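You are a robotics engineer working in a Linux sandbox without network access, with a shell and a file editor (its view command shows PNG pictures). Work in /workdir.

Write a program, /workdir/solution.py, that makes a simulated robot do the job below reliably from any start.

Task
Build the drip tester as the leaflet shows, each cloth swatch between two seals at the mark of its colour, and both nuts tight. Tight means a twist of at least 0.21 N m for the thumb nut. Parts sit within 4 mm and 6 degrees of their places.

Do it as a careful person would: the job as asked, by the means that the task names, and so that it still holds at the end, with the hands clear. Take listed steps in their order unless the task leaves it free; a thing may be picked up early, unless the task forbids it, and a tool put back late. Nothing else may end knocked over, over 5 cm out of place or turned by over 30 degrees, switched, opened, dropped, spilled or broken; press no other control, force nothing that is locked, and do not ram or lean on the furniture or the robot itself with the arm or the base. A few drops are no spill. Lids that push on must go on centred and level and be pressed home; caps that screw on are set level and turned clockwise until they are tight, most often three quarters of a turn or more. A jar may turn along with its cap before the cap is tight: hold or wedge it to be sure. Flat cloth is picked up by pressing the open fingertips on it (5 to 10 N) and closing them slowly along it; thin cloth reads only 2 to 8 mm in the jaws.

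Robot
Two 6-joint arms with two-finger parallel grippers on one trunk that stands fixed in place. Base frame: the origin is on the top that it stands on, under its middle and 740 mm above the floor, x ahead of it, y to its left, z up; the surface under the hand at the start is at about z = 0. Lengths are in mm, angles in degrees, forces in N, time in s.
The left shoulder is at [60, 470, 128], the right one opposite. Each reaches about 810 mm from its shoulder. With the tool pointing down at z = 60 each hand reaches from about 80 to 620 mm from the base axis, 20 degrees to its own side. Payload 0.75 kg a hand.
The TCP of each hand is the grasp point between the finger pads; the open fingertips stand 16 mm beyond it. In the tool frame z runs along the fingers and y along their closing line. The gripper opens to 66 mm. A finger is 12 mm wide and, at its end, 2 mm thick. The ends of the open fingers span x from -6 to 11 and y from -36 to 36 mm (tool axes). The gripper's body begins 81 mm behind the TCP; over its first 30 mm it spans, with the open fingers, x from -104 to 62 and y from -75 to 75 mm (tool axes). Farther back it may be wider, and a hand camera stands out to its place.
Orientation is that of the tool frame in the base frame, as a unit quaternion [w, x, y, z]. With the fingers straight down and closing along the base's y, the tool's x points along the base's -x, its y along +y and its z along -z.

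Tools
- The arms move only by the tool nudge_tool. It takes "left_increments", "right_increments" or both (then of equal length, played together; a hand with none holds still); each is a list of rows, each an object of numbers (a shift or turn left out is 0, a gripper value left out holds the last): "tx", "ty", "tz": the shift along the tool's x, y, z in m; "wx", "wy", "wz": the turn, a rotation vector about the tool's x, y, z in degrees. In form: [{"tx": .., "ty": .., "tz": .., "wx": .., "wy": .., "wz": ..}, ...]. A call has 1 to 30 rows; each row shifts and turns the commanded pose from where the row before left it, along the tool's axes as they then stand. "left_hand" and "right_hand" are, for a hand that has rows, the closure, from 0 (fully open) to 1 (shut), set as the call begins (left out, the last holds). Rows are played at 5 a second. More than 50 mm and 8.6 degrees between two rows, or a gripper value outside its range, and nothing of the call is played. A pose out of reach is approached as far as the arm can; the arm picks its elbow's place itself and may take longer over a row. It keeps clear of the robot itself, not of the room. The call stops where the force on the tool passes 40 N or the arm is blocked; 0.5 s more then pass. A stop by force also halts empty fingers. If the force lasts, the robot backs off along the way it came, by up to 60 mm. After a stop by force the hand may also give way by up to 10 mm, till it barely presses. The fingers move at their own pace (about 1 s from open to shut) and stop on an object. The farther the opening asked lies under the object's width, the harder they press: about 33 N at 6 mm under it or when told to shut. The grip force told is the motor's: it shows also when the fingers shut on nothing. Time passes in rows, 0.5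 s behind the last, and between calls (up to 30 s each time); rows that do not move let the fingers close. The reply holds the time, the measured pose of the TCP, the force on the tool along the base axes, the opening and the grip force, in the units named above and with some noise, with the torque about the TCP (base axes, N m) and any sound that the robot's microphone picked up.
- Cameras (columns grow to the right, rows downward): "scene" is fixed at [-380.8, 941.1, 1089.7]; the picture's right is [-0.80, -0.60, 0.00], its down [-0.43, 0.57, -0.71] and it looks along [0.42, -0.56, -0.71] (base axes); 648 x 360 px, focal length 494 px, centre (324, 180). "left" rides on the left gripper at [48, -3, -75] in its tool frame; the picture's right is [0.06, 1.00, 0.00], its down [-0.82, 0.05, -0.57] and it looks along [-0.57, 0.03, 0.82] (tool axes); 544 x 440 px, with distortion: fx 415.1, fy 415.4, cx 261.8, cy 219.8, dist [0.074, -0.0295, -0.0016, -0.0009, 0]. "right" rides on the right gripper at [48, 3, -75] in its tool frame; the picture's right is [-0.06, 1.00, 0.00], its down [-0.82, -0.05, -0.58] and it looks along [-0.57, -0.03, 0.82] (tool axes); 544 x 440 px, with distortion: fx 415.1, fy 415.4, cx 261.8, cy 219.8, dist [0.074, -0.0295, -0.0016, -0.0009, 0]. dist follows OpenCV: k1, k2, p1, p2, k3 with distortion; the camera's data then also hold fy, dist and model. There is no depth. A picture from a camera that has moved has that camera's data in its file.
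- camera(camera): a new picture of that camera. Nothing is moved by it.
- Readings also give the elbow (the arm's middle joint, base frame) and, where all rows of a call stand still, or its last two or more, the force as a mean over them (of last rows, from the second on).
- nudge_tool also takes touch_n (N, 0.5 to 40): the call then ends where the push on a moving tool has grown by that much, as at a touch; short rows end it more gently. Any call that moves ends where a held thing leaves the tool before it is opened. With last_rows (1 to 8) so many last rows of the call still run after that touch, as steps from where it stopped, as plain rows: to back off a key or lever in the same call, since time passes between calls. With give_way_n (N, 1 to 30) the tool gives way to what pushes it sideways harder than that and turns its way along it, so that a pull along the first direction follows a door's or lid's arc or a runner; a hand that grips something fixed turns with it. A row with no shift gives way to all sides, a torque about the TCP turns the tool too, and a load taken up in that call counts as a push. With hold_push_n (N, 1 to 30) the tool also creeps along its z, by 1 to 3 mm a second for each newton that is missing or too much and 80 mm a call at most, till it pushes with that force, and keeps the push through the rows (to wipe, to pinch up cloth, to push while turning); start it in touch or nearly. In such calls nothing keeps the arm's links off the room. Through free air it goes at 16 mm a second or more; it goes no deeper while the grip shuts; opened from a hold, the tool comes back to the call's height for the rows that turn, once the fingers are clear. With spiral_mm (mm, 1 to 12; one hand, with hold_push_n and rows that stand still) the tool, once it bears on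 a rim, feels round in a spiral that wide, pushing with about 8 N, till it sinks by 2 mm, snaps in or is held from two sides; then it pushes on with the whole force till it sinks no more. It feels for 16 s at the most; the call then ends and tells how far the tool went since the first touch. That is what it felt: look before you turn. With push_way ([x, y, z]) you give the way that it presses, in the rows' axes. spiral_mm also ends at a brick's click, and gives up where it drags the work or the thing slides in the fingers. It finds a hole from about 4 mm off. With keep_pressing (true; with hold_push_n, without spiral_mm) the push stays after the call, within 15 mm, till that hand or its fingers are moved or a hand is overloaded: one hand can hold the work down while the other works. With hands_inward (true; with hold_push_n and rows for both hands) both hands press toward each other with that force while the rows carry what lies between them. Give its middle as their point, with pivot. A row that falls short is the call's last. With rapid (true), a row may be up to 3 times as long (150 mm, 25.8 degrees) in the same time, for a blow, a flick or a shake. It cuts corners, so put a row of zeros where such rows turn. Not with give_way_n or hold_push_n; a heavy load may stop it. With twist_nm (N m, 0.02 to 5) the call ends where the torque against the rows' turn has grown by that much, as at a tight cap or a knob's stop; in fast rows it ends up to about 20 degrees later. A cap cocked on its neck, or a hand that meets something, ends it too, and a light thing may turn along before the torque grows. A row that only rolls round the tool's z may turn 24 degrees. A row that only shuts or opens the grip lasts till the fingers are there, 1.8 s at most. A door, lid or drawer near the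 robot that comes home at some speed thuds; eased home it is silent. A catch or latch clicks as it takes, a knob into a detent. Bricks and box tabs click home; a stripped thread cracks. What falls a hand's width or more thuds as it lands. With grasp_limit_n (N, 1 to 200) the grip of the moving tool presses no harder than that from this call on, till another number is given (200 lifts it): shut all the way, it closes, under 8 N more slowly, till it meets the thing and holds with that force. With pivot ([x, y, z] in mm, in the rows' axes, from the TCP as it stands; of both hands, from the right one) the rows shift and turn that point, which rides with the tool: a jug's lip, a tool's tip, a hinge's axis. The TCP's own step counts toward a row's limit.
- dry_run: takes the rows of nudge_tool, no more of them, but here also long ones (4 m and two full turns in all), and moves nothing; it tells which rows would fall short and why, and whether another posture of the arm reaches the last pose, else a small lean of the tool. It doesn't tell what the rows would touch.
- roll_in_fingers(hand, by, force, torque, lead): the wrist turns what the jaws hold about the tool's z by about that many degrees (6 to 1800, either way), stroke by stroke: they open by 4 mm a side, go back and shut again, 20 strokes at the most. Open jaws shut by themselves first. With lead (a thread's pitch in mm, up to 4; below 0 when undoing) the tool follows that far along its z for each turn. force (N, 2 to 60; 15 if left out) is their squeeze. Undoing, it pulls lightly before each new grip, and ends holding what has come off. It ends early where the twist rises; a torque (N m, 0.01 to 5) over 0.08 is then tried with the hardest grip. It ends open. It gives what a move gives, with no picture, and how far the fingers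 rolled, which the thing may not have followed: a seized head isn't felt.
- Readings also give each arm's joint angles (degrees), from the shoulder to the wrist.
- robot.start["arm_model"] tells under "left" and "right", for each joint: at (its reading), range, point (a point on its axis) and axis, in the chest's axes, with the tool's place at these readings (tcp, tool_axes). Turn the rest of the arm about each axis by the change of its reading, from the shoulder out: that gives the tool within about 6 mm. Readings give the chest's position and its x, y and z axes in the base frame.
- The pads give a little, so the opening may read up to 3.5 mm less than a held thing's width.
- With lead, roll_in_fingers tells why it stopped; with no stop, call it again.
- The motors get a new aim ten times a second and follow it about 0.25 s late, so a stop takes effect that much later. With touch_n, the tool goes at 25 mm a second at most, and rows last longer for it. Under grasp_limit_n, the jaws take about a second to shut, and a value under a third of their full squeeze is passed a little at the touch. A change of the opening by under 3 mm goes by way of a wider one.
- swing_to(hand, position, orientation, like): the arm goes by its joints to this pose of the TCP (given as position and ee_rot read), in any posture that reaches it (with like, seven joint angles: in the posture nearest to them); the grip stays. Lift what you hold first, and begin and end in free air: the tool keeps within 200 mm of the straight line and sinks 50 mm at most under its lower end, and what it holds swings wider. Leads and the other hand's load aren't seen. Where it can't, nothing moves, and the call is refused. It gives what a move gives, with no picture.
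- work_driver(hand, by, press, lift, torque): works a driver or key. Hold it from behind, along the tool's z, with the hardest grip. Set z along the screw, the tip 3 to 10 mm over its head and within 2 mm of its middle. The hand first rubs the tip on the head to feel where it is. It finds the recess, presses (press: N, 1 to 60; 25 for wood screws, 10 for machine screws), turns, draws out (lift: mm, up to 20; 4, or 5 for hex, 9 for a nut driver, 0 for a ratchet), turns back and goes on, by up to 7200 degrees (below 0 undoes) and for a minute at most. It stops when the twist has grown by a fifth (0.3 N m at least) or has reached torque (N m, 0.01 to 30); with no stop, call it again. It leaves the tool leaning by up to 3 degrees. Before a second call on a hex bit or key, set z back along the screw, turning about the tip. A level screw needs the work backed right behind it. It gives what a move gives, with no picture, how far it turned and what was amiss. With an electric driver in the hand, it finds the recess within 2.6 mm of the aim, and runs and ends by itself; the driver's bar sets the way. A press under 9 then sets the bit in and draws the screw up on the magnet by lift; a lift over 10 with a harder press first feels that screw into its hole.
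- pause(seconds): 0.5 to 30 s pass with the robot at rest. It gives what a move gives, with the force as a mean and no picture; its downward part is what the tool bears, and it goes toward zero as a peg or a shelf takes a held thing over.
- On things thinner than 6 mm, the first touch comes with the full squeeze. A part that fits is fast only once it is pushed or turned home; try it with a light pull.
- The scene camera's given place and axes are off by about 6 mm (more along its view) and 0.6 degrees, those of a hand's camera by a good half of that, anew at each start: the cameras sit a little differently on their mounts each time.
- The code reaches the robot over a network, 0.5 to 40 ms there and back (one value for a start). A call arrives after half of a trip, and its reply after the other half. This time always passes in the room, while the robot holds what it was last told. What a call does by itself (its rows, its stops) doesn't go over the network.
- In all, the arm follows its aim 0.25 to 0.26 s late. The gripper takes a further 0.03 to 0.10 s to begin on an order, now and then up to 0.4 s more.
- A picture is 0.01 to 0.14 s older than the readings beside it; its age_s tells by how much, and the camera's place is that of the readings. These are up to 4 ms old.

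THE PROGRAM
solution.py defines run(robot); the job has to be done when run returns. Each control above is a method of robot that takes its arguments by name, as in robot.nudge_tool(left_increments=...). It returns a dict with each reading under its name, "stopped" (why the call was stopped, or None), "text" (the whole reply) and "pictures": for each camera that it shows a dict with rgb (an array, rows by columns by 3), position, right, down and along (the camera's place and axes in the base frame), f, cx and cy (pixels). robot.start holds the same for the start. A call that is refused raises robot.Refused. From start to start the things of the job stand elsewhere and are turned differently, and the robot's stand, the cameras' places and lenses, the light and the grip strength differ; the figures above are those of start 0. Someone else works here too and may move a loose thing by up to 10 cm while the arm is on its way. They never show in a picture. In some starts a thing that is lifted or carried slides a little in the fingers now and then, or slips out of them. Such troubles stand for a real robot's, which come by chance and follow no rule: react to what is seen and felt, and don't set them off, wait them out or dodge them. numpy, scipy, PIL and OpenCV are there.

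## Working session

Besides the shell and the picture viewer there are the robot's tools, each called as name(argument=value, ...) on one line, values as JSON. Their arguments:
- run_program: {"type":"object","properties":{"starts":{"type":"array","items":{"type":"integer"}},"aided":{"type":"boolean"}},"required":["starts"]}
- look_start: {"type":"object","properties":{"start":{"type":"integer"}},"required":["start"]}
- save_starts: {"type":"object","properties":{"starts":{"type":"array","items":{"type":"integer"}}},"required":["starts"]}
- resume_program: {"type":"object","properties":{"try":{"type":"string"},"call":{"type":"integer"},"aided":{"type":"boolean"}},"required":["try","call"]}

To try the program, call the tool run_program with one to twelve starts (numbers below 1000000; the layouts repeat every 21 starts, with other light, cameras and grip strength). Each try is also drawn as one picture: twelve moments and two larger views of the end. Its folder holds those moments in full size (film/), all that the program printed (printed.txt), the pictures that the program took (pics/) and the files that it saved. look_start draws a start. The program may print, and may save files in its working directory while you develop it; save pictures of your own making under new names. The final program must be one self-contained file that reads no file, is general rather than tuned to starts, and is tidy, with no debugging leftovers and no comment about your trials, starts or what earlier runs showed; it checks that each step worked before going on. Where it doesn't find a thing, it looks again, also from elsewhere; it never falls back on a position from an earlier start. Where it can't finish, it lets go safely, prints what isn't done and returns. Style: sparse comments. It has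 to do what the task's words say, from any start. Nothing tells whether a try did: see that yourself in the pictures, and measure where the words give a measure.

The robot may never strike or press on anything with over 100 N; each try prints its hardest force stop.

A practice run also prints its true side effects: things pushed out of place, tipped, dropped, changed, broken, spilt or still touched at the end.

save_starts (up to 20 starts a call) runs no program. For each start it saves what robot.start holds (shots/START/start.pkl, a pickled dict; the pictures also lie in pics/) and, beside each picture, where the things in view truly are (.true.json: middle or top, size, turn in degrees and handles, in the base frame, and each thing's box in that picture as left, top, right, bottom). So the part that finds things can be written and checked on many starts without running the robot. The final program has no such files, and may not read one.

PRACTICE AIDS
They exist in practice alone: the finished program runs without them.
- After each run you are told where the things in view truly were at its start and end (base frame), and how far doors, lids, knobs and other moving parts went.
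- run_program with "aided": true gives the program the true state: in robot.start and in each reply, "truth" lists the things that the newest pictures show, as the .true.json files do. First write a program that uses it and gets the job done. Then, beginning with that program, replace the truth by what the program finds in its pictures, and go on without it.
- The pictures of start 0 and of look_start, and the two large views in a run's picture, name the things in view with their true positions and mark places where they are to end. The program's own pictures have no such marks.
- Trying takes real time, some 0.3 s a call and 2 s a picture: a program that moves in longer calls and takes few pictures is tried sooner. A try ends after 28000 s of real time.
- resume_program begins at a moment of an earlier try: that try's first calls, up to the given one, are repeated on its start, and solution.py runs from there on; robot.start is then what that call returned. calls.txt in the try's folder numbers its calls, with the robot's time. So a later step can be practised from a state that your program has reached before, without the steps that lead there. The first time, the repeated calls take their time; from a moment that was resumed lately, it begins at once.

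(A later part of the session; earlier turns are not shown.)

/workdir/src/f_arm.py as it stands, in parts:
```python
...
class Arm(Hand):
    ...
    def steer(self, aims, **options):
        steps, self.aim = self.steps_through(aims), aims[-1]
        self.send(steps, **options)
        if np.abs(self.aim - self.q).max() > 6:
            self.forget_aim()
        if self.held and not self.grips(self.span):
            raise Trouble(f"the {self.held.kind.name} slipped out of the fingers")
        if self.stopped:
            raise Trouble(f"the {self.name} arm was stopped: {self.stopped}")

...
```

run_program(starts=[102,103,104,105,106,107,108,109,110,111,112,113])

```text
start 102: the program ran to its end; ended at 944 s after 821 calls; force stops 0; side effects: none; picture: runs/024_start102/film.png
truly, at the start (base frame, mm): drip tester base middle [255.0, -119.0, 63.0], turned -87.0 degrees; white lower plate middle [403.0, 23.0, 17.0], turned -98.0 degrees; teal upper plate middle [368.0, -250.0, 14.0], turned -90.0 degrees; tube yoke middle [435.0, -486.0, 9.0], turned 152.0 degrees; drip cup middle [144.0, 254.0, 18.0], turned -157.0 degrees; spacer sleeve middle [49.0, -64.0, 25.0], turned -65.0 degrees; rubber seal middle [287.0, 73.0, 4.0], turned 5.0 degrees; rubber seal middle [195.0, 171.0, 4.0], turned 77.0 degrees; blue swatch hoop middle [79.0, -186.0, 4.0], turned -86.0 degrees; water tube middle [450.0, -388.0, 60.0], turned -117.0 degrees; funnel middle [497.0, 258.0, 28.0], turned -64.0 degrees; drip cup middle [135.0, -80.0, 18.0], turned -171.0 degrees; spacer sleeve middle [189.0, 85.0, 25.0], turned 145.0 degrees; rubber seal middle [300.0, 163.0, 4.0], turned -75.0 degrees; rubber seal middle [196.0, 346.0, 4.0], turned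 -100.0 degrees; orange swatch hoop middle [354.0, -584.0, 4.0], turned 5.0 degrees
truly, at the end (base frame, mm): drip tester base middle [255.0, -119.0, 63.0], turned -87.0 degrees; white lower plate middle [255.0, -118.0, 81.0], turned -87.0 degrees; teal upper plate middle [255.0, -118.0, 112.0], turned -87.0 degrees; tube yoke middle [256.0, -118.0, 227.0], turned -87.0 degrees; spacer sleeve middle [249.0, -13.0, 39.0], turned 42.0 degrees; water tube middle [257.0, -158.0, 168.0], turned -69.0 degrees; funnel middle [258.0, -158.0, 247.0], turned 146.0 degrees; drip cup middle [252.0, -78.0, 32.0], turned 177.0 degrees; water tube middle [253.0, -78.0, 168.0], turned -30.0 degrees; funnel middle [252.0, -79.0, 247.0], turned -139.0 degrees; thumb nut middle [249.0, -13.0, 116.0], turned 142.0 degrees; thumb nut middle [260.0, -224.0, 116.0], turned -170.0 degrees; funnel block middle [368.0, 255.0, 13.0], turned -90.0 degrees
real 1371 troubles 1 drops 1 open []

start 103: the program ran to its end; ended at 918 s after 683 calls; force stops 0; side effects: none; picture: runs/024_start103/film.png
truly, at the start (base frame, mm): drip tester base middle [295.0, 41.0, 63.0], turned -93.0 degrees; white lower plate middle [428.0, 224.0, 17.0], turned -90.0 degrees; teal upper plate middle [415.0, -82.0, 14.0], turned -86.0 degrees; tube yoke middle [373.0, -390.0, 9.0], turned -23.0 degrees; drip cup middle [246.0, 254.0, 18.0], turned -174.0 degrees; spacer sleeve middle [284.0, 573.0, 25.0], turned -1.0 degrees; rubber seal middle [321.0, 244.0, 4.0], turned -77.0 degrees; rubber seal middle [345.0, 435.0, 4.0], turned 137.0 degrees; blue swatch hoop middle [103.0, 60.0, 4.0], turned 150.0 degrees; water tube middle [218.0, -143.0, 60.0], turned 177.0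 degrees; funnel middle [343.0, 384.0, 17.0], turned 145.0 degrees; drip cup middle [228.0, 407.0, 18.0], turned -12.0 degrees; spacer sleeve middle [579.0, 393.0, 25.0], turned 146.0 degrees; rubber seal middle [286.0, 329.0, 4.0], turned -71.0 degrees; rubber seal middle [238.0, 489.0, 4.0], turned -125.0 degrees; orange swatch hoop middle [173.0, 24.0, 4.0], turned 88.0 degrees
truly, at the end (base frame, mm): drip tester base middle [295.0, 41.0, 63.0], turned -93.0 degrees; white lower plate middle [296.0, 41.0, 81.0], turned -93.0 degrees; teal upper plate middle [294.0, 42.0, 112.0], turned -93.0 degrees; tube yoke middle [295.0, 42.0, 227.0], turned 87.0 degrees; water tube middle [292.0, 2.0, 168.0], turned 174.0 degrees; funnel middle [292.0, 2.0, 247.0], turned 133.0 degrees; water tube middle [297.0, 82.0, 168.0], turned -161.0 degrees; funnel middle [298.0, 82.0, 247.0], turned 95.0 degrees; thumb nut middle [300.0, 147.0, 116.0], turned 72.0 degrees; thumb nut middle [290.0, -65.0, 116.0], turned 4.0 degrees; funnel block middle [418.0, 455.0, 13.0], turned -90.0 degrees
real 1317 troubles 1 drops 1 open []

start 104: the program ran to its end; ended at 1217 s after 3621 calls; force stops 0; side effects: none; picture: runs/024_start104/film.png
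truly, at the start (base frame, mm): drip tester base middle [303.0, -98.0, 63.0], turned -86.0 degrees; white lower plate middle [419.0, 10.0, 17.0], turned -90.0 degrees; teal upper plate middle [426.0, -286.0, 14.0], turned -89.0 degrees; tube yoke middle [541.0, -461.0, 9.0], turned 3.0 degrees; drip cup middle [89.0, 87.0, 18.0], turned -158.0 degrees; spacer sleeve middle [166.0, -156.0, 25.0], turned -170.0 degrees; rubber seal middle [323.0, 83.0, 4.0], turned -90.0 degrees; rubber seal middle [298.0, 232.0, 4.0], turned -147.0 degrees; blue swatch hoop middle [347.0, -305.0, 4.0], turned -14.0 degrees; water tube middle [62.0, -239.0, 60.0], turned 30.0 degrees; funnel middle [188.0, 211.0, 28.0], turned -106.0 degrees; drip cup middle [124.0, 345.0, 18.0], turned 103.0 degrees; spacer sleeve middle [541.0, 231.0, 25.0], turned -42.0 degrees; rubber seal middle [333.0, 144.0, 4.0], turned -89.0 degrees; rubber seal middle [216.0, 337.0, 4.0], turned -68.0 degrees; orange swatch hoop middle [273.0, -328.0, 4.0], turned -86.0 degrees
truly, at the end (base frame, mm): drip tester base middle [303.0, -97.0, 63.0], turned -86.0 degrees; white lower plate middle [303.0, -98.0, 81.0], turned -86.0 degrees; teal upper plate middle [303.0, -97.0, 112.0], turned -86.0 degrees; tube yoke middle [302.0, -97.0, 227.0], turned 93.0 degrees; water tube middle [300.0, -57.0, 168.0], turned 19.0 degrees; funnel middle [300.0, -58.0, 247.0], turned -126.0 degrees; water tube middle [306.0, -137.0, 168.0], turned 169.0 degrees; funnel middle [304.0, -136.0, 247.0], turned 80.0 degrees; thumb nut middle [296.0, 8.0, 116.0], turned -93.0 degrees; thumb nut middle [310.0, -203.0, 116.0], turned -70.0 degrees; funnel block middle [418.0, 255.0, 13.0], turned -90.0 degrees; leaflet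 middle [598.0, -135.0, 133.0], turned -83.0 degrees
real 2179 troubles 5 drops 3 open []

start 105: the program ran to its end; ended at 1256 s after 2214 calls; force stops 0; side effects: none; picture: runs/024_start105/film.png
truly, at the start (base frame, mm): drip tester base middle [292.0, 78.0, 63.0], turned -98.0 degrees; white lower plate middle [418.0, 230.0, 17.0], turned -90.0 degrees; teal upper plate middle [456.0, -44.0, 14.0], turned -101.0 degrees; tube yoke middle [474.0, -306.0, 9.0], turned -135.0 degrees; drip cup middle [483.0, 204.0, 18.0], turned -91.0 degrees; rubber seal middle [263.0, 301.0, 4.0], turned -96.0 degrees; rubber seal middle [204.0, 383.0, 4.0], turned -6.0 degrees; blue swatch hoop middle [305.0, -171.0, 4.0], turned 4.0 degrees; water tube middle [312.0, -109.0, 60.0], turned -152.0 degrees; funnel middle [258.0, 333.0, 20.0], turned -130.0 degrees; drip cup middle [210.0, 547.0, 18.0], turned -16.0 degrees; spacer sleeve middle [130.0, 84.0, 25.0], turned -170.0 degrees; rubber seal middle [304.0, 367.0, 4.0], turned -90.0 degrees; rubber seal middle [359.0, 495.0, 4.0], turned -87.0 degrees; orange swatch hoop middle [283.0, -242.0, 4.0], turned -42.0 degrees; water tube middle [466.0, -204.0, 60.0], turned 5.0 degrees
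truly, at the end (base frame, mm): drip tester base middle [291.0, 77.0, 63.0], turned -98.0 degrees; white lower plate middle [291.0, 78.0, 81.0], turned -98.0 degrees; teal upper plate middle [291.0, 78.0, 112.0], turned -98.0 degrees; tube yoke middle [291.0, 78.0, 227.0], turned -97.0 degrees; water tube middle [286.0, 38.0, 168.0], turned -143.0 degrees; funnel middle [287.0, 39.0, 247.0], turned -95.0 degrees; water tube middle [296.0, 118.0, 168.0], turned -173.0 degrees; funnel middle [296.0, 118.0, 247.0], turned 60.0 degrees; thumb nut middle [276.0, -28.0, 116.0], turned -129.0 degrees; thumb nut middle [306.0, 182.0, 116.0], turned 47.0 degrees; funnel block middle [420.0, 454.0, 13.0], turned -91.0 degrees
real 2015 troubles 5 drops 3 open []

start 106: the program ran to its end; ended at 979 s after 762 calls; force stops 1, the hardest at 44 N; side effects: none; picture: runs/024_start106/film.png
truly, at the start (base frame, mm): drip tester base middle [278.0, 88.0, 63.0], turned -96.0 degrees; white lower plate middle [408.0, 217.0, 17.0], turned -92.0 degrees; teal upper plate middle [418.0, -50.0, 14.0], turned -90.0 degrees; tube yoke middle [558.0, -240.0, 9.0], turned 43.0 degrees; spacer sleeve middle [360.0, 580.0, 25.0], turned -132.0 degrees; rubber seal middle [302.0, 270.0, 4.0], turned -85.0 degrees; rubber seal middle [324.0, 440.0, 4.0], turned -104.0 degrees; blue swatch hoop middle [392.0, -322.0, 4.0], turned -92.0 degrees; water tube middle [45.0, -262.0, 60.0], turned -80.0 degrees; funnel middle [225.0, 335.0, 28.0], turned -126.0 degrees; drip cup middle [205.0, 450.0, 18.0], turned 20.0 degrees; spacer sleeve middle [164.0, 177.0, 25.0], turned 30.0 degrees; rubber seal middle [313.0, 352.0, 4.0], turned -115.0 degrees; rubber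 seal middle [255.0, 557.0, 4.0], turned -63.0 degrees; orange swatch hoop middle [445.0, -227.0, 4.0], turned -169.0 degrees; water tube middle [291.0, -130.0, 60.0], turned 4.0 degrees
truly, at the end (base frame, mm): drip tester base middle [278.0, 87.0, 63.0], turned -96.0 degrees; white lower plate middle [277.0, 87.0, 81.0], turned -96.0 degrees; teal upper plate middle [278.0, 87.0, 112.0], turned -96.0 degrees; tube yoke middle [278.0, 87.0, 227.0], turned 84.0 degrees; spacer sleeve middle [290.0, 192.0, 39.0], turned 167.0 degrees; funnel middle [274.0, 48.0, 247.0], turned -149.0 degrees; water tube middle [282.0, 127.0, 168.0], turned -2.0 degrees; funnel middle [281.0, 128.0, 247.0], turned 163.0 degrees; thumb nut middle [290.0, 193.0, 116.0], turned -85.0 degrees; thumb nut middle [266.0, -18.0, 116.0], turned -167.0 degrees; funnel block middle [419.0, 455.0, 13.0], turned -91.0 degrees; leaflet middle [578.0, 133.0, 133.0], turned -95.0 degrees
real 1406 troubles 3 drops 2 open []

start 107: the program ran to its end; ended at 1136 s after 931 calls; force stops 1, the hardest at 44 N; side effects: none; picture: runs/024_start107/film.png
truly, at the start (base frame, mm): drip tester base middle [300.0, -7.0, 63.0], turned -88.0 degrees; white lower plate middle [417.0, 144.0, 17.0], turned -90.0 degrees; teal upper plate middle [419.0, -150.0, 14.0], turned -89.0 degrees; tube yoke middle [222.0, -423.0, 9.0], turned 99.0 degrees; drip cup middle [205.0, 423.0, 18.0], turned -165.0 degrees; spacer sleeve middle [258.0, 421.0, 25.0], turned -10.0 degrees; rubber seal middle [224.0, 196.0, 4.0], turned -80.0 degrees; rubber seal middle [327.0, 332.0, 4.0], turned -59.0 degrees; blue swatch hoop middle [190.0, -150.0, 4.0], turned -16.0 degrees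; water tube middle [185.0, -58.0, 60.0], turned -54.0 degrees; funnel middle [219.0, 350.0, 28.0], turned 159.0 degrees; drip cup middle [129.0, 114.0, 18.0], turned 138.0 degrees; spacer sleeve middle [122.0, 309.0, 25.0], turned 35.0 degrees; rubber seal middle [293.0, 246.0, 4.0], turned -78.0 degrees; rubber seal middle [346.0, 424.0, 4.0], turned 53.0 degrees; orange swatch hoop middle [275.0, -200.0, 4.0], turned 99.0 degrees
truly, at the end (base frame, mm): drip tester base middle [293.0, -9.0, 63.0], turned -91.0 degrees; white lower plate middle [293.0, -10.0, 81.0], turned -91.0 degrees; teal upper plate middle [293.0, -9.0, 112.0], turned -91.0 degrees; tube yoke middle [293.0, -9.0, 227.0], turned -90.0 degrees; water tube middle [293.0, -48.0, 168.0], turned -70.0 degrees; funnel middle [293.0, -48.0, 247.0], turned -1.0 degrees; water tube middle [294.0, 31.0, 168.0], turned 173.0 degrees; funnel middle [292.0, 31.0, 247.0], turned 161.0 degrees; thumb nut middle [292.0, -115.0, 116.0], turned 137.0 degrees; thumb nut middle [295.0, 97.0, 116.0], turned 132.0 degrees; funnel block middle [418.0, 355.0, 13.0], turned -90.0 degrees
real 1638 troubles 4 drops 2 open []

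start 108: the program ran to its end; ended at 1008 s after 1238 calls; force stops 0; side effects: none; picture: runs/024_start108/film.png
truly, at the start (base frame, mm): drip tester base middle [273.0, -41.0, 63.0], turned -84.0 degrees; white lower plate middle [470.0, 97.0, 17.0], turned -88.0 degrees; teal upper plate middle [397.0, -175.0, 14.0], turned -85.0 degrees; tube yoke middle [360.0, -477.0, 9.0], turned 88.0 degrees; drip cup middle [134.0, 207.0, 18.0], turned 153.0 degrees; spacer sleeve middle [243.0, 185.0, 25.0], turned -60.0 degrees; rubber seal middle [324.0, 191.0, 4.0], turned -75.0 degrees; rubber seal middle [337.0, 326.0, 4.0], turned -95.0 degrees; blue swatch hoop middle [302.0, -343.0, 4.0], turned 161.0 degrees; water tube middle [167.0, -305.0, 60.0], turned -172.0 degrees; funnel middle [247.0, 285.0, 28.0], turned -61.0 degrees; drip cup middle [167.0, 355.0, 18.0], turned 107.0 degrees; spacer sleeve middle [494.0, 417.0, 25.0], turned -43.0 degrees; rubber seal middle [325.0, 261.0, 4.0], turned -94.0 degrees; rubber seal middle [386.0, 512.0, 4.0], turned 131.0 degrees; orange swatch hoop middle [216.0, -371.0, 4.0], turned 121.0 degrees
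truly, at the end (base frame, mm): drip tester base middle [273.0, -41.0, 63.0], turned -84.0 degrees; white lower plate middle [272.0, -40.0, 81.0], turned -84.0 degrees; teal upper plate middle [272.0, -40.0, 112.0], turned 96.0 degrees; tube yoke middle [273.0, -40.0, 227.0], turned -84.0 degrees; water tube middle [268.0, 0.0, 168.0], turned -165.0 degrees; funnel middle [269.0, -2.0, 247.0], turned -87.0 degrees; water tube middle [276.0, -80.0, 168.0], turned 176.0 degrees; funnel middle [277.0, -81.0, 247.0], turned -6.0 degrees; thumb nut middle [283.0, -146.0, 116.0], turned 51.0 degrees; thumb nut middle [262.0, 65.0, 116.0], turned 136.0 degrees; funnel block middle [418.0, 355.0, 13.0], turned -90.0 degrees
real 1522 troubles 5 drops 3 open []

start 109: the program ran to its end; ended at 748 s after 617 calls; force stops 0; side effects: none; picture: runs/024_start109/film.png
truly, at the start (base frame, mm): drip tester base middle [289.0, -107.0, 63.0], turned -89.0 degrees; white lower plate middle [418.0, 80.0, 17.0], turned -90.0 degrees; teal upper plate middle [422.0, -192.0, 14.0], turned -87.0 degrees; tube yoke middle [544.0, -485.0, 9.0], turned -148.0 degrees; drip cup middle [251.0, 227.0, 18.0], turned 116.0 degrees; spacer sleeve middle [618.0, 266.0, 25.0], turned -43.0 degrees; rubber seal middle [291.0, 95.0, 4.0], turned -60.0 degrees; rubber seal middle [303.0, 328.0, 4.0], turned -180.0 degrees; blue swatch hoop middle [388.0, -464.0, 4.0], turned -8.0 degrees; water tube middle [206.0, -301.0, 60.0], turned 79.0 degrees; funnel middle [275.0, 101.0, 36.0], turned 139.0 degrees; drip cup middle [522.0, 359.0, 18.0], turned 133.0 degrees; spacer sleeve middle [135.0, 277.0, 25.0], turned 164.0 degrees; rubber seal middle [328.0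, 250.0, 4.0], turned -89.0 degrees; rubber seal middle [203.0, 428.0, 4.0], turned -46.0 degrees; orange swatch hoop middle [148.0, -44.0, 4.0], turned -76.0 degrees
truly, at the end (base frame, mm): drip tester base middle [289.0, -107.0, 63.0], turned -89.0 degrees; white lower plate middle [289.0, -107.0, 81.0], turned -89.0 degrees; teal upper plate middle [422.0, -192.0, 14.0], turned -87.0 degrees; tube yoke middle [544.0, -485.0, 9.0], turned -148.0 degrees; rubber seal middle [291.0, 95.0, 4.0], turned -60.0 degrees; blue swatch hoop middle [288.0, -67.0, 86.0], turned 84.0 degrees; water tube middle [206.0, -301.0, 60.0], turned 79.0 degrees; funnel middle [275.0, 101.0, 36.0], turned 139.0 degrees; rubber seal middle [288.0, -66.0, 94.0], turned 15.0 degrees; orange swatch hoop middle [289.0, -147.0, 86.0], turned -61.0 degrees; water tube middle [324.0, -288.0, 60.0], turned 171.0 degrees; funnel middle [492.0, 283.0, 28.0], turned -99.0 degrees; thumb nut middle [297.0, -407.0, 8.0], turned 80.0 degrees; thumb nut middle [288.0, -523.0, 8.0], turned 21.0 degrees; funnel block middle [418.0, 305.0, 13.0], turned -90.0 degrees
defeat no seal is to be found
real 882 troubles 0 drops 0 open ['seal', 'teal plate']

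start 110: the program ran to its end; ended at 880 s after 685 calls; force stops 0; side effects: none; picture: runs/024_start110/film.png
truly, at the start (base frame, mm): drip tester base middle [294.0, 6.0, 63.0], turned -90.0 degrees; white lower plate middle [139.0, 155.0, 17.0], turned -98.0 degrees; teal upper plate middle [418.0, -150.0, 14.0], turned -90.0 degrees; tube yoke middle [339.0, -521.0, 9.0], turned 153.0 degrees; drip cup middle [393.0, 237.0, 18.0], turned -16.0 degrees; spacer sleeve middle [247.0, 484.0, 25.0], turned -12.0 degrees; rubber seal middle [439.0, 138.0, 4.0], turned -117.0 degrees; rubber seal middle [244.0, 371.0, 4.0], turned -96.0 degrees; blue swatch hoop middle [166.0, -163.0, 4.0], turned -85.0 degrees; water tube middle [501.0, -247.0, 60.0], turned -96.0 degrees; drip cup middle [466.0, 35.0, 18.0], turned 24.0 degrees; spacer sleeve middle [179.0, 349.0, 25.0], turned -96.0 degrees; rubber seal middle [230.0, 291.0, 4.0], turned -103.0 degrees; rubber seal middle [308.0, 296.0, 4.0], turned -122.0 degrees; orange swatch hoop middle [227.0, -264.0, 4.0], turned -120.0 degrees; water tube middle [317.0, -223.0, 60.0], turned 113.0 degrees
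truly, at the end (base frame, mm): drip tester base middle [294.0, 6.0, 63.0], turned -90.0 degrees; white lower plate middle [294.0, 6.0, 81.0], turned -90.0 degrees; teal upper plate middle [294.0, 6.0, 112.0], turned -90.0 degrees; tube yoke middle [294.0, 6.0, 227.0], turned -90.0 degrees; water tube middle [294.0, -34.0, 168.0], turned -68.0 degrees; funnel middle [294.0, 45.0, 247.0], turned 153.0 degrees; water tube middle [293.0, 46.0, 168.0], turned 143.0 degrees; funnel middle [294.0, -34.0, 247.0], turned -146.0 degrees; thumb nut middle [294.0, -100.0, 116.0], turned -70.0 degrees; thumb nut middle [294.0, 112.0, 116.0], turned 87.0 degrees; funnel block middle [418.0, 355.0, 13.0], turned -90.0 degrees
real 1242 troubles 1 drops 1 open []

start 111: the program ran to its end; ended at 996 s after 783 calls; force stops 0; side effects: none; picture: runs/024_start111/film.png
truly, at the start (base frame, mm): drip tester base middle [303.0, -58.0, 63.0], turned -87.0 degrees; white lower plate middle [423.0, 125.0, 17.0], turned -92.0 degrees; teal upper plate middle [439.0, -142.0, 14.0], turned -95.0 degrees; tube yoke middle [465.0, -334.0, 9.0], turned 177.0 degrees; drip cup middle [158.0, 161.0, 18.0], turned -16.0 degrees; spacer sleeve middle [174.0, 324.0, 25.0], turned 42.0 degrees; rubber seal middle [281.0, 178.0, 4.0], turned -102.0 degrees; rubber seal middle [237.0, 300.0, 4.0], turned -96.0 degrees; water tube middle [83.0, -192.0, 60.0], turned -23.0 degrees; funnel middle [293.0, 148.0, 20.0], turned 29.0 degrees; drip cup middle [242.0, 398.0, 18.0], turned 167.0 degrees; spacer sleeve middle [503.0, 209.0, 25.0], turned 71.0 degrees; rubber seal middle [303.0, 284.0, 4.0], turned -98.0 degrees; rubber seal middle [349.0, 356.0, 4.0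], turned -78.0 degrees; orange swatch hoop middle [105.0, -275.0, 4.0], turned -152.0 degrees; water tube middle [389.0, -436.0, 60.0], turned -4.0 degrees
truly, at the end (base frame, mm): drip tester base middle [303.0, -58.0, 63.0], turned -87.0 degrees; white lower plate middle [303.0, -58.0, 81.0], turned -87.0 degrees; teal upper plate middle [304.0, -57.0, 112.0], turned -87.0 degrees; tube yoke middle [304.0, -57.0, 227.0], turned -87.0 degrees; water tube middle [306.0, -98.0, 168.0], turned -51.0 degrees; funnel middle [307.0, -96.0, 247.0], turned 82.0 degrees; spacer sleeve middle [308.0, -163.0, 39.0], turned -50.0 degrees; water tube middle [302.0, -18.0, 168.0], turned 39.0 degrees; funnel middle [302.0, -18.0, 247.0], turned 89.0 degrees; thumb nut middle [299.0, 48.0, 116.0], turned -144.0 degrees; thumb nut middle [308.0, -164.0, 116.0], turned -2.0 degrees; funnel block middle [419.0, 356.0, 13.0], turned -91.0 degrees
real 1434 troubles 4 drops 4 open []

start 112: the program ran to its end; ended at 1309 s after 1557 calls; force stops 0; side effects: none; picture: runs/024_start112/film.png
truly, at the start (base frame, mm): drip tester base middle [256.0, 151.0, 63.0], turned -89.0 degrees; white lower plate middle [380.0, 298.0, 17.0], turned -85.0 degrees; teal upper plate middle [368.0, 0.0, 14.0], turned -90.0 degrees; tube yoke middle [334.0, -204.0, 9.0], turned -59.0 degrees; drip cup middle [175.0, 363.0, 18.0], turned -46.0 degrees; spacer sleeve middle [408.0, 614.0, 25.0], turned 14.0 degrees; rubber seal middle [264.0, 339.0, 4.0], turned -111.0 degrees; blue swatch hoop middle [474.0, -148.0, 4.0], turned 108.0 degrees; water tube middle [436.0, -86.0, 60.0], turned -15.0 degrees; funnel middle [438.0, 546.0, 17.0], turned 107.0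 degrees; spacer sleeve middle [486.0, 428.0, 25.0], turned -163.0 degrees; rubber seal middle [282.0, 412.0, 4.0], turned -93.0 degrees; rubber seal middle [293.0, 586.0, 4.0], turned 103.0 degrees; orange swatch hoop middle [143.0, 176.0, 4.0], turned 79.0 degrees; water tube middle [162.0, -276.0, 60.0], turned 71.0 degrees; funnel middle [245.0, 660.0, 28.0], turned 142.0 degrees
truly, at the end (base frame, mm): drip tester base middle [256.0, 151.0, 63.0], turned -89.0 degrees; white lower plate middle [256.0, 150.0, 81.0], turned -89.0 degrees; teal upper plate middle [256.0, 150.0, 112.0], turned -89.0 degrees; tube yoke middle [256.0, 151.0, 227.0], turned 91.0 degrees; water tube middle [256.0, 110.0, 168.0], turned -14.0 degrees; funnel middle [257.0, 111.0, 247.0], turned 80.0 degrees; water tube middle [255.0, 190.0, 168.0], turned 151.0 degrees; funnel middle [256.0, 191.0, 247.0], turned 102.0 degrees; thumb nut middle [254.0, 257.0, 116.0], turned 11.0 degrees; thumb nut middle [257.0, 45.0, 116.0], turned 86.0 degrees; funnel block middle [364.0, 506.0, 13.0], turned -90.0 degrees
real 1861 troubles 6 drops 1 open []

start 113: the program ran to its end; ended at 1485 s after 3407 calls; force stops 0; side effects: none; picture: runs/024_start113/film.png
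truly, at the start (base frame, mm): drip tester base middle [275.0, 108.0, 63.0], turned -97.0 degrees; white lower plate middle [405.0, 191.0, 17.0], turned -90.0 degrees; teal upper plate middle [401.0, -74.0, 14.0], turned -95.0 degrees; tube yoke middle [535.0, -326.0, 9.0], turned 101.0 degrees; drip cup middle [48.0, 127.0, 18.0], turned -138.0 degrees; spacer sleeve middle [582.0, 535.0, 25.0], turned -51.0 degrees; rubber seal middle [330.0, 285.0, 4.0], turned -90.0 degrees; rubber seal middle [291.0, 438.0, 4.0], turned -91.0 degrees; blue swatch hoop middle [402.0, -253.0, 4.0], turned 32.0 degrees; water tube middle [240.0, -234.0, 60.0], turned 98.0 degrees; funnel middle [250.0, 359.0, 28.0], turned -10.0 degrees; drip cup middle [85.0, 315.0, 18.0], turned 13.0 degrees; spacer sleeve middle [318.0, 510.0, 25.0], turned 68.0 degrees; rubber seal middle [354.0, 380.0, 4.0], turned -85.0 degrees; rubber seal middle [342.0, 606.0, 4.0], turned -30.0 degrees; orange swatch hoop middle [222.0, -393.0, 4.0], turned -40.0 degrees
truly, at the end (base frame, mm): drip tester base middle [253.0, 29.0, 63.0], turned -104.0 degrees; white lower plate middle [253.0, 28.0, 81.0], turned -103.0 degrees; teal upper plate middle [253.0, 28.0, 112.0], turned -104.0 degrees; tube yoke middle [253.0, 29.0, 227.0], turned 77.0 degrees; water tube middle [244.0, -11.0, 168.0], turned 114.0 degrees; funnel middle [261.0, 68.0, 247.0], turned -34.0 degrees; spacer sleeve middle [229.0, -74.0, 39.0], turned 129.0 degrees; funnel middle [243.0, -9.0, 247.0], turned -117.0 degrees; thumb nut middle [228.0, -74.0, 116.0], turned -76.0 degrees; funnel block middle [417.0, 453.0, 13.0], turned -90.0 degrees
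real 2602 troubles 9 drops 3 open []
```

```bash
cd /workdir; for s in 104 105 106 107 108 112 113; do echo "== $s"; grep -E "MOVE|TROUBLE|DROP|DEFEAT|CRASH|END|Traceback" runs/024_start$s/trace.txt | grep -B1 -A1 -E "TROUBLE|DROP|Traceback|CRASH" | grep -v "^--" | sed 's/real=[0-9]* //; s/ out of the fingers//' | cut -c1-130 | head -45; done
```

```text
== 104
 156 MOVE t=178 cup [125. 346.   0.] tip 0 left cost 4.7 tilt 30 turn 60  -> base [40.   0.  14.4]
 169 DROP cup 12 29 [219.  20. 150.]
 169 TROUBLE the cup slipped
1257 MOVE t=229 cup [44. 51. 20.] tip 90 left cost 7.8 tilt 90 turn 300 w36 -> table [117.12 117.77  20.  ]
1947 MOVE t=726 nut [160.  -1.   0.] tip 0 left cost 0.5 tilt 0 turn 285  -> base [-106.6    0.   108.4]
1958 TROUBLE the nut slipped
1968 MOVE t=756 nut [164.  -1.  -0.] tip 0 left cost 0.4 tilt 0 turn 285  -> base [-106.6    0.   108.4]
2023 MOVE t=864 tube [  59. -239.    0.] tip 0 right cost 0.0 tilt 0 turn 90  -> teal plate [40.  0. 10.]
2036 DROP tube 3 11 [ 217. -146.  166.]
2036 TROUBLE the tube slipped
2255 MOVE t=906 tube [ 346. -440.    0.] tip 0 right cost 0.0 tilt 0 turn 0  -> teal plate [40.  0. 10.]
3549 MOVE t=1079 funnel [237.  90.   6.] tip 69 left cost 0.9 tilt 80 turn 356  -> table [300.58 220.17  26.  ]
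3561 DROP funnel 11 14 [303. 222.  48.]
3561 TROUBLE the funnel slipped
3573 MOVE t=1139 funnel [243. 278.   5.] tip 67 left cost 6.7 tilt 50 turn 0  -> yoke [40.   0.   1.5]
3582 TROUBLE the funnel slipped
3593 MOVE t=1169 funnel [289. 253.   6.] tip 68 left cost 6.8 tilt 50 turn 0  -> yoke [40.   0.   1.5]
== 105
  46 MOVE t=52 sleeve [240. 486.   0.] tip 0 left cost 0.6 tilt 10 turn 0  -> base [-106.6    0.    13.4]
  58 DROP sleeve 3 15 [331. 405. 161.]
  58 TROUBLE the sleeve slipped
  73 MOVE t=96 sleeve [271. 487.   0.] tip 0 left cost 0.6 tilt 10 turn 0  -> base [-106.6    0.    13.4]
 167 MOVE t=221 white plate [415. 236.   0.] tip 0 left cost 0.4 tilt 10 turn 0  -> base [ 0.   0.  63.4]
 178 DROP white plate 7 9 [289.  79. 156.]
 178 TROUBLE the white plate slipped
 194 MOVE t=253 white plate [151.  98.   0.] tip 0 left cost 0.1 tilt 10 turn 180  -> base [ 0.   0.  63.4]
 469 MOVE t=521 nut [ 313. -398.   -0.] tip 0 right cost 0.0 tilt 0 turn 15  -> base [106.6   0.  108.4]
 478 TROUBLE the nut slipped
 498 MOVE t=560 nut [ 366. -183.   -0.] tip 0 right cost 0.1 tilt 0 turn 75  -> base [106.6   0.  108.4]
 810 MOVE t=670 nut [ 244. -372.   16.] tip 180 right cost 5.5 tilt 135 turn 330  -> table [ 357.25 -312.75   15.  ]
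 820 TROUBLE the nut slipped
 833 MOVE t=709 nut [ 290. -450.   16.] tip 180 right cost 5.5 tilt 135 turn 345  -> table [ 422.91 -427.18   15.  ]
1016 MOVE t=892 tube [ 472. -198.    0.] tip 0 right cost 2.8 tilt 20 turn 30  -> teal plate [40.  0. 10.]
1029 DROP tube 9 12 [285.  41. 152.]
1029 TROUBLE the tube slipped
1893 MOVE t=936 tube [ 315. -106.    0.] tip 0 right cost 2.7 tilt 20 turn 60  -> teal plate [40.  0. 10.]
== 106
 159 MOVE t=216 white plate [408. 223.   0.] tip 0 left cost 0.5 tilt 10 turn 0  -> base [ 0.   0.  63.4]
 178 TROUBLE the left arm was stopped: stopped in row 9 (left hand): the force on the tool passed its limit at 44 N (the readings 
 198 MOVE t=263 seal [249. 562.  -0.] tip 0 left cost 0.8 tilt 10 turn 30  -> white plate [40.  0. 10.]
 280 MOVE t=379 seal [300. 275.  -0.] tip 0 left cost 0.5 tilt 10 turn 300  -> white plate [40.  0. 26.]
 292 DROP seal 1 12 [308. 165. 163.]
 292 TROUBLE the seal slipped
 306 MOVE t=418 seal [305. 269.  -0.] tip 0 left cost 0.5 tilt 10 turn 300  -> white plate [40.  0. 26.]
 348 MOVE t=440 funnel [322. 369.   9.] tip 2 left cost 0.2 tilt 10 turn 345  -> wooden block [-40.    0.   10.5]
 359 DROP funnel 3 13 [416. 501. 153.]
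 359 TROUBLE the funnel slipped
 371 MOVE t=476 funnel [326. 368.   8.] tip 4 left cost 0.2 tilt 10 turn 345  -> wooden block [-40.    0.   10.5]
== 107
 188 MOVE t=210 cup [205. 426.   0.] tip 0 left cost 1.5 tilt 0 turn 330  -> base [-40.    0.   14.4]
 199 DROP cup 8 20 [332. 111. 174.]
 199 TROUBLE the cup slipped
 215 MOVE t=251 cup [331. 313.   8.] tip 25 left cost 0.8 tilt 10 turn 350  -> base [-40.    0.   14.4]
 270 MOVE t=326 seal [224. 197.  -0.] tip 0 left cost 0.7 tilt 10 turn 300  -> white plate [-40.   0.  10.]
 278 TROUBLE no way to set the seal down
 334 MOVE t=352 seal [139. 101.   0.] tip 0 right cost 0.7 tilt 10 turn 90  -> white plate [40.  0. 10.]
 348 DROP seal 5 14 [288. -16. 153.]
 348 TROUBLE the seal slipped
 364 MOVE t=396 seal [142.  97.  -0.] tip 0 right cost 0.8 tilt 10 turn 90  -> white plate [40.  0. 10.]
 516 MOVE t=606 nut [ 319. -301.   -0.] tip 0 right cost 0.0 tilt 0 turn 45  -> base [106.6   0.  108.4]
 559 TROUBLE the right arm was stopped: stopped in row 5 (right hand): the force on the tool passed its limit at 44 N (the reading
 680 MOVE t=777 nut [ 350. -376.   -0.] tip 0 right cost 1.8 tilt 20 turn 60  -> table [160.  60.   0.]
== 108
  59 MOVE t=90 sleeve [492. 418.   0.] tip 0 left cost 6.7 tilt 40 turn 90  -> base [106.6   0.   13.4]
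  70 DROP sleeve 3 26 [501. 286. 140.]
  70 TROUBLE the sleeve slipped
 562 MOVE t=122 sleeve [555. 399.  10.] tip 90 left cost 12.0 tilt 60 turn 360  -> table [140.  40.   0.]
 634 MOVE t=240 cup [162. 356.   0.] tip 0 left cost 1.1 tilt 0 turn 315  -> base [-40.    0.   14.4]
 636 TROUBLE the cup is not where it was
 649 MOVE t=246 cup [107. 330.   0.] tip 0 left cost 1.1 tilt 0 turn 285  -> base [-40.    0.   14.4]
 695 MOVE t=302 seal [321. 192.  -0.] tip 0 left cost 0.7 tilt 10 turn 315  -> white plate [-40.   0.  10.]
 706 DROP seal 4 12 [264.  -3. 152.]
 706 TROUBLE the seal slipped
 717 MOVE t=333 seal [319. 155.  -0.] tip 0 left cost 0.7 tilt 10 turn 315  -> white plate [-40.   0.  10.]
 983 MOVE t=646 nut [ 226. -545.   -0.] tip 0 right cost 0.2 tilt 10 turn 345  -> table [140. -40.   0.]
 990 TROUBLE the right arm was stopped: out of reach
 996 MOVE t=660 nut [ 226. -545.   -0.] tip 0 right cost 0.3 tilt 10 turn 300  -> table [140. -40.   0.]
1122 MOVE t=856 yoke [ 357. -478.    0.] tip 0 right cost 1.1 tilt 20 turn 0  -> teal plate [  0.   0. 120.]
1133 DROP yoke 5 32 [ 375. -415.  255.]
1133 TROUBLE the yoke slipped
1148 MOVE t=894 yoke [ 364. -477.    0.] tip 0 right cost 1.1 tilt 20 turn 180  -> teal plate [  0.   0. 120.]
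== 112
 160 MOVE t=237 cup [130. 617.   0.] tip 0 left cost 0.8 tilt 10 turn 60  -> base [-40.    0.   14.4]
 170 TROUBLE the cup slipped
 232 MOVE t=277 cup [155. 798.  20.] tip 90 left cost 10.8 tilt 60 turn 360  -> table [420. 600.   0.]
 770 MOVE t=488 seal [245. 523.  -0.] tip 0 left cost 0.8 tilt 10 turn 15  -> white plate [-40.   0.  10.]
 781 DROP seal 7 21 [325. 348. 160.]
 781 TROUBLE the seal slipped
 794 MOVE t=521 seal [325. 470.  -0.] tip 0 left cost 0.8 tilt 10 turn 0  -> white plate [-40.   0.  10.]
 961 MOVE t=718 nut [151.  23.  -0.] tip 0 left cost 0.2 tilt 0 turn 240  -> base [-106.6    0.   108.4]
 969 TROUBLE the nut slipped
 992 MOVE t=747 nut [154.  22.  -0.] tip 0 left cost 0.2 tilt 0 turn 225  -> base [-106.6    0.   108.4]
1105 MOVE t=887 nut [140.  -3.   0.] tip 0 left cost 0.0 tilt 0 turn 285  -> base [106.6   0.  108.4]
1114 TROUBLE the nut slipped
1125 MOVE t=917 nut [140.   1.  -0.] tip 0 left cost 0.0 tilt 0 turn 285  -> base [106.6   0.  108.4]
1252 MOVE t=1060 tube [ 163. -278.    0.] tip 0 right cost 0.2 tilt 10 turn 60  -> table [140.  40.   0.]
1262 TROUBLE the tube slipped
1410 MOVE t=1093 tube [ 180. -245.   15.] tip 90 right cost 5.5 tilt 45 turn 180  -> table [140.  40.   0.]
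1483 MOVE t=1204 funnel [251. 662.   0.] tip 0 left cost 0.0 tilt 20 turn 45  -> yoke [40.   0.   1.5]
1493 TROUBLE the funnel slipped
1503 MOVE t=1238 funnel [419. 548.   5.] tip 68 left cost 3.0 tilt 40 turn 3  -> yoke [40.   0.   1.5]
== 113
  59 MOVE t=95 sleeve [317. 510.   0.] tip 0 left cost 0.7 tilt 10 turn 0  -> base [106.6   0.   13.4]
  70 DROP sleeve 5 20 [403. 319. 179.]
  70 TROUBLE the sleeve slipped
 467 MOVE t=133 sleeve [316. 416.  10.] tip 90 left cost 6.7 tilt 90 turn 270 w50 -> table [411.89 556.35  10.  ]
 597 MOVE t=237 sleeve [419. 599.   0.] tip 0 left cost 0.7 tilt 10 turn 15  -> base [106.6   0.   13.4]
 606 TROUBLE the sleeve slipped
 616 MOVE t=266 sleeve [482. 344.   0.] tip 0 left cost 0.8 tilt 10 turn 15  -> base [106.6   0.   13.4]
 647 MOVE t=298 cup [ 47. 126.   0.] tip 0 left cost 0.0 tilt 10 turn 270  -> base [40.   0.  14.4]
 658 DROP cup 12 16 [272.  68.  44.]
 658 TROUBLE the cup slipped
2141 MOVE t=330 cup [261.  89.  35.] tip 84 left cost 0.2 tilt 90 turn 358  -> table [142.34 157.85  20.  ]
2143 TROUBLE the cup is not where it was
2148 MOVE t=410 cup [ 83. 314.   0.] tip 0 left cost 0.9 tilt 10 turn 315  -> base [-40.    0.   14.4]
2214 MOVE t=501 seal [341. 607.  -0.] tip 0 left cost 0.8 tilt 10 turn 15  -> white plate [-40.   0.  10.]
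2225 DROP seal 9 21 [366. 262. 154.]
2225 TROUBLE the seal slipped
2236 MOVE t=535 seal [289. 438.  -0.] tip 0 left cost 0.8 tilt 10 turn 345  -> white plate [-40.   0.  10.]
2384 MOVE t=721 nut [ 161. -143.   -0.] tip 0 right cost 0.3 tilt 0 turn 75  -> base [106.6   0.  108.4]
2454 TROUBLE the nut is not tight
2560 MOVE t=949 nut [ 171. -101.   -0.] tip 0 right cost 2.0 tilt 20 turn 60  -> table [140.  80.   0.]
3093 MOVE t=1101 tube [ 229. -106.   28.] tip 90 left cost 10.8 tilt 60 turn 192  -> table [140. 100.   0.]
3108 TROUBLE the tube slipped
3147 MOVE t=1205 tube [ 240. -237.    0.] tip 0 right cost 1.2 tilt 10 turn 60  -> teal plate [40.  0. 10.]
3287 MOVE t=1317 yoke [ 535. -327.    0.] tip 0 right cost 1.2 tilt 20 turn 0  -> teal plate [  0.   0. 120.]
3297 TROUBLE the yoke slipped
3309 MOVE t=1353 yoke [ 526. -328.    0.] tip 0 right cost 1.0 tilt 20 turn 0  -> teal plate [  0.   0. 120.]
3371 MOVE t=1426 funnel [500. 555.  -0.] tip 3 left cost 1.4 tilt 20 turn 30  -> yoke [40.   0.   1.5]
3373 TROUBLE the funnel is not where it was
3378 MOVE t=1438 funnel [626. 558.   8.] tip 68 left cost 3.6 tilt 30 turn 358  -> yoke [40.   0.   1.5]
```

```bash
cd /workdir && ls && wc -l src/*.py && cat dev/cfg.json && ls runs | tail -30
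```

```text
__pycache__
dev
mont.py
pics
runs
shots
sol_022.py
solution.py
src
src_017
src_018
src_019
src_020
src_021
src_022
src_024
start0
tmp
   172 src/a_geom.py
   163 src/b_shapes.py
   147 src/c_parts.py
   373 src/d_vision.py
   412 src/e_world.py
   187 src/f_arm.py
   275 src/g_plan.py
   579 src/h_job.py
  2308 total
{"limit": 3600, "troubles": 10, "drops": {"all": 0.1}, "each": 1}
021_start85
021_start86
021_start87
021_start88
021_start89
022_start100
022_start101
022_start90
022_start91
022_start92
022_start93
022_start94
022_start95
022_start96
022_start97
022_start98
022_start99
023_start90
024_start102
024_start103
024_start104
024_start105
024_start106
024_start107
024_start108
024_start109
024_start110
024_start111
024_start112
024_start113
```

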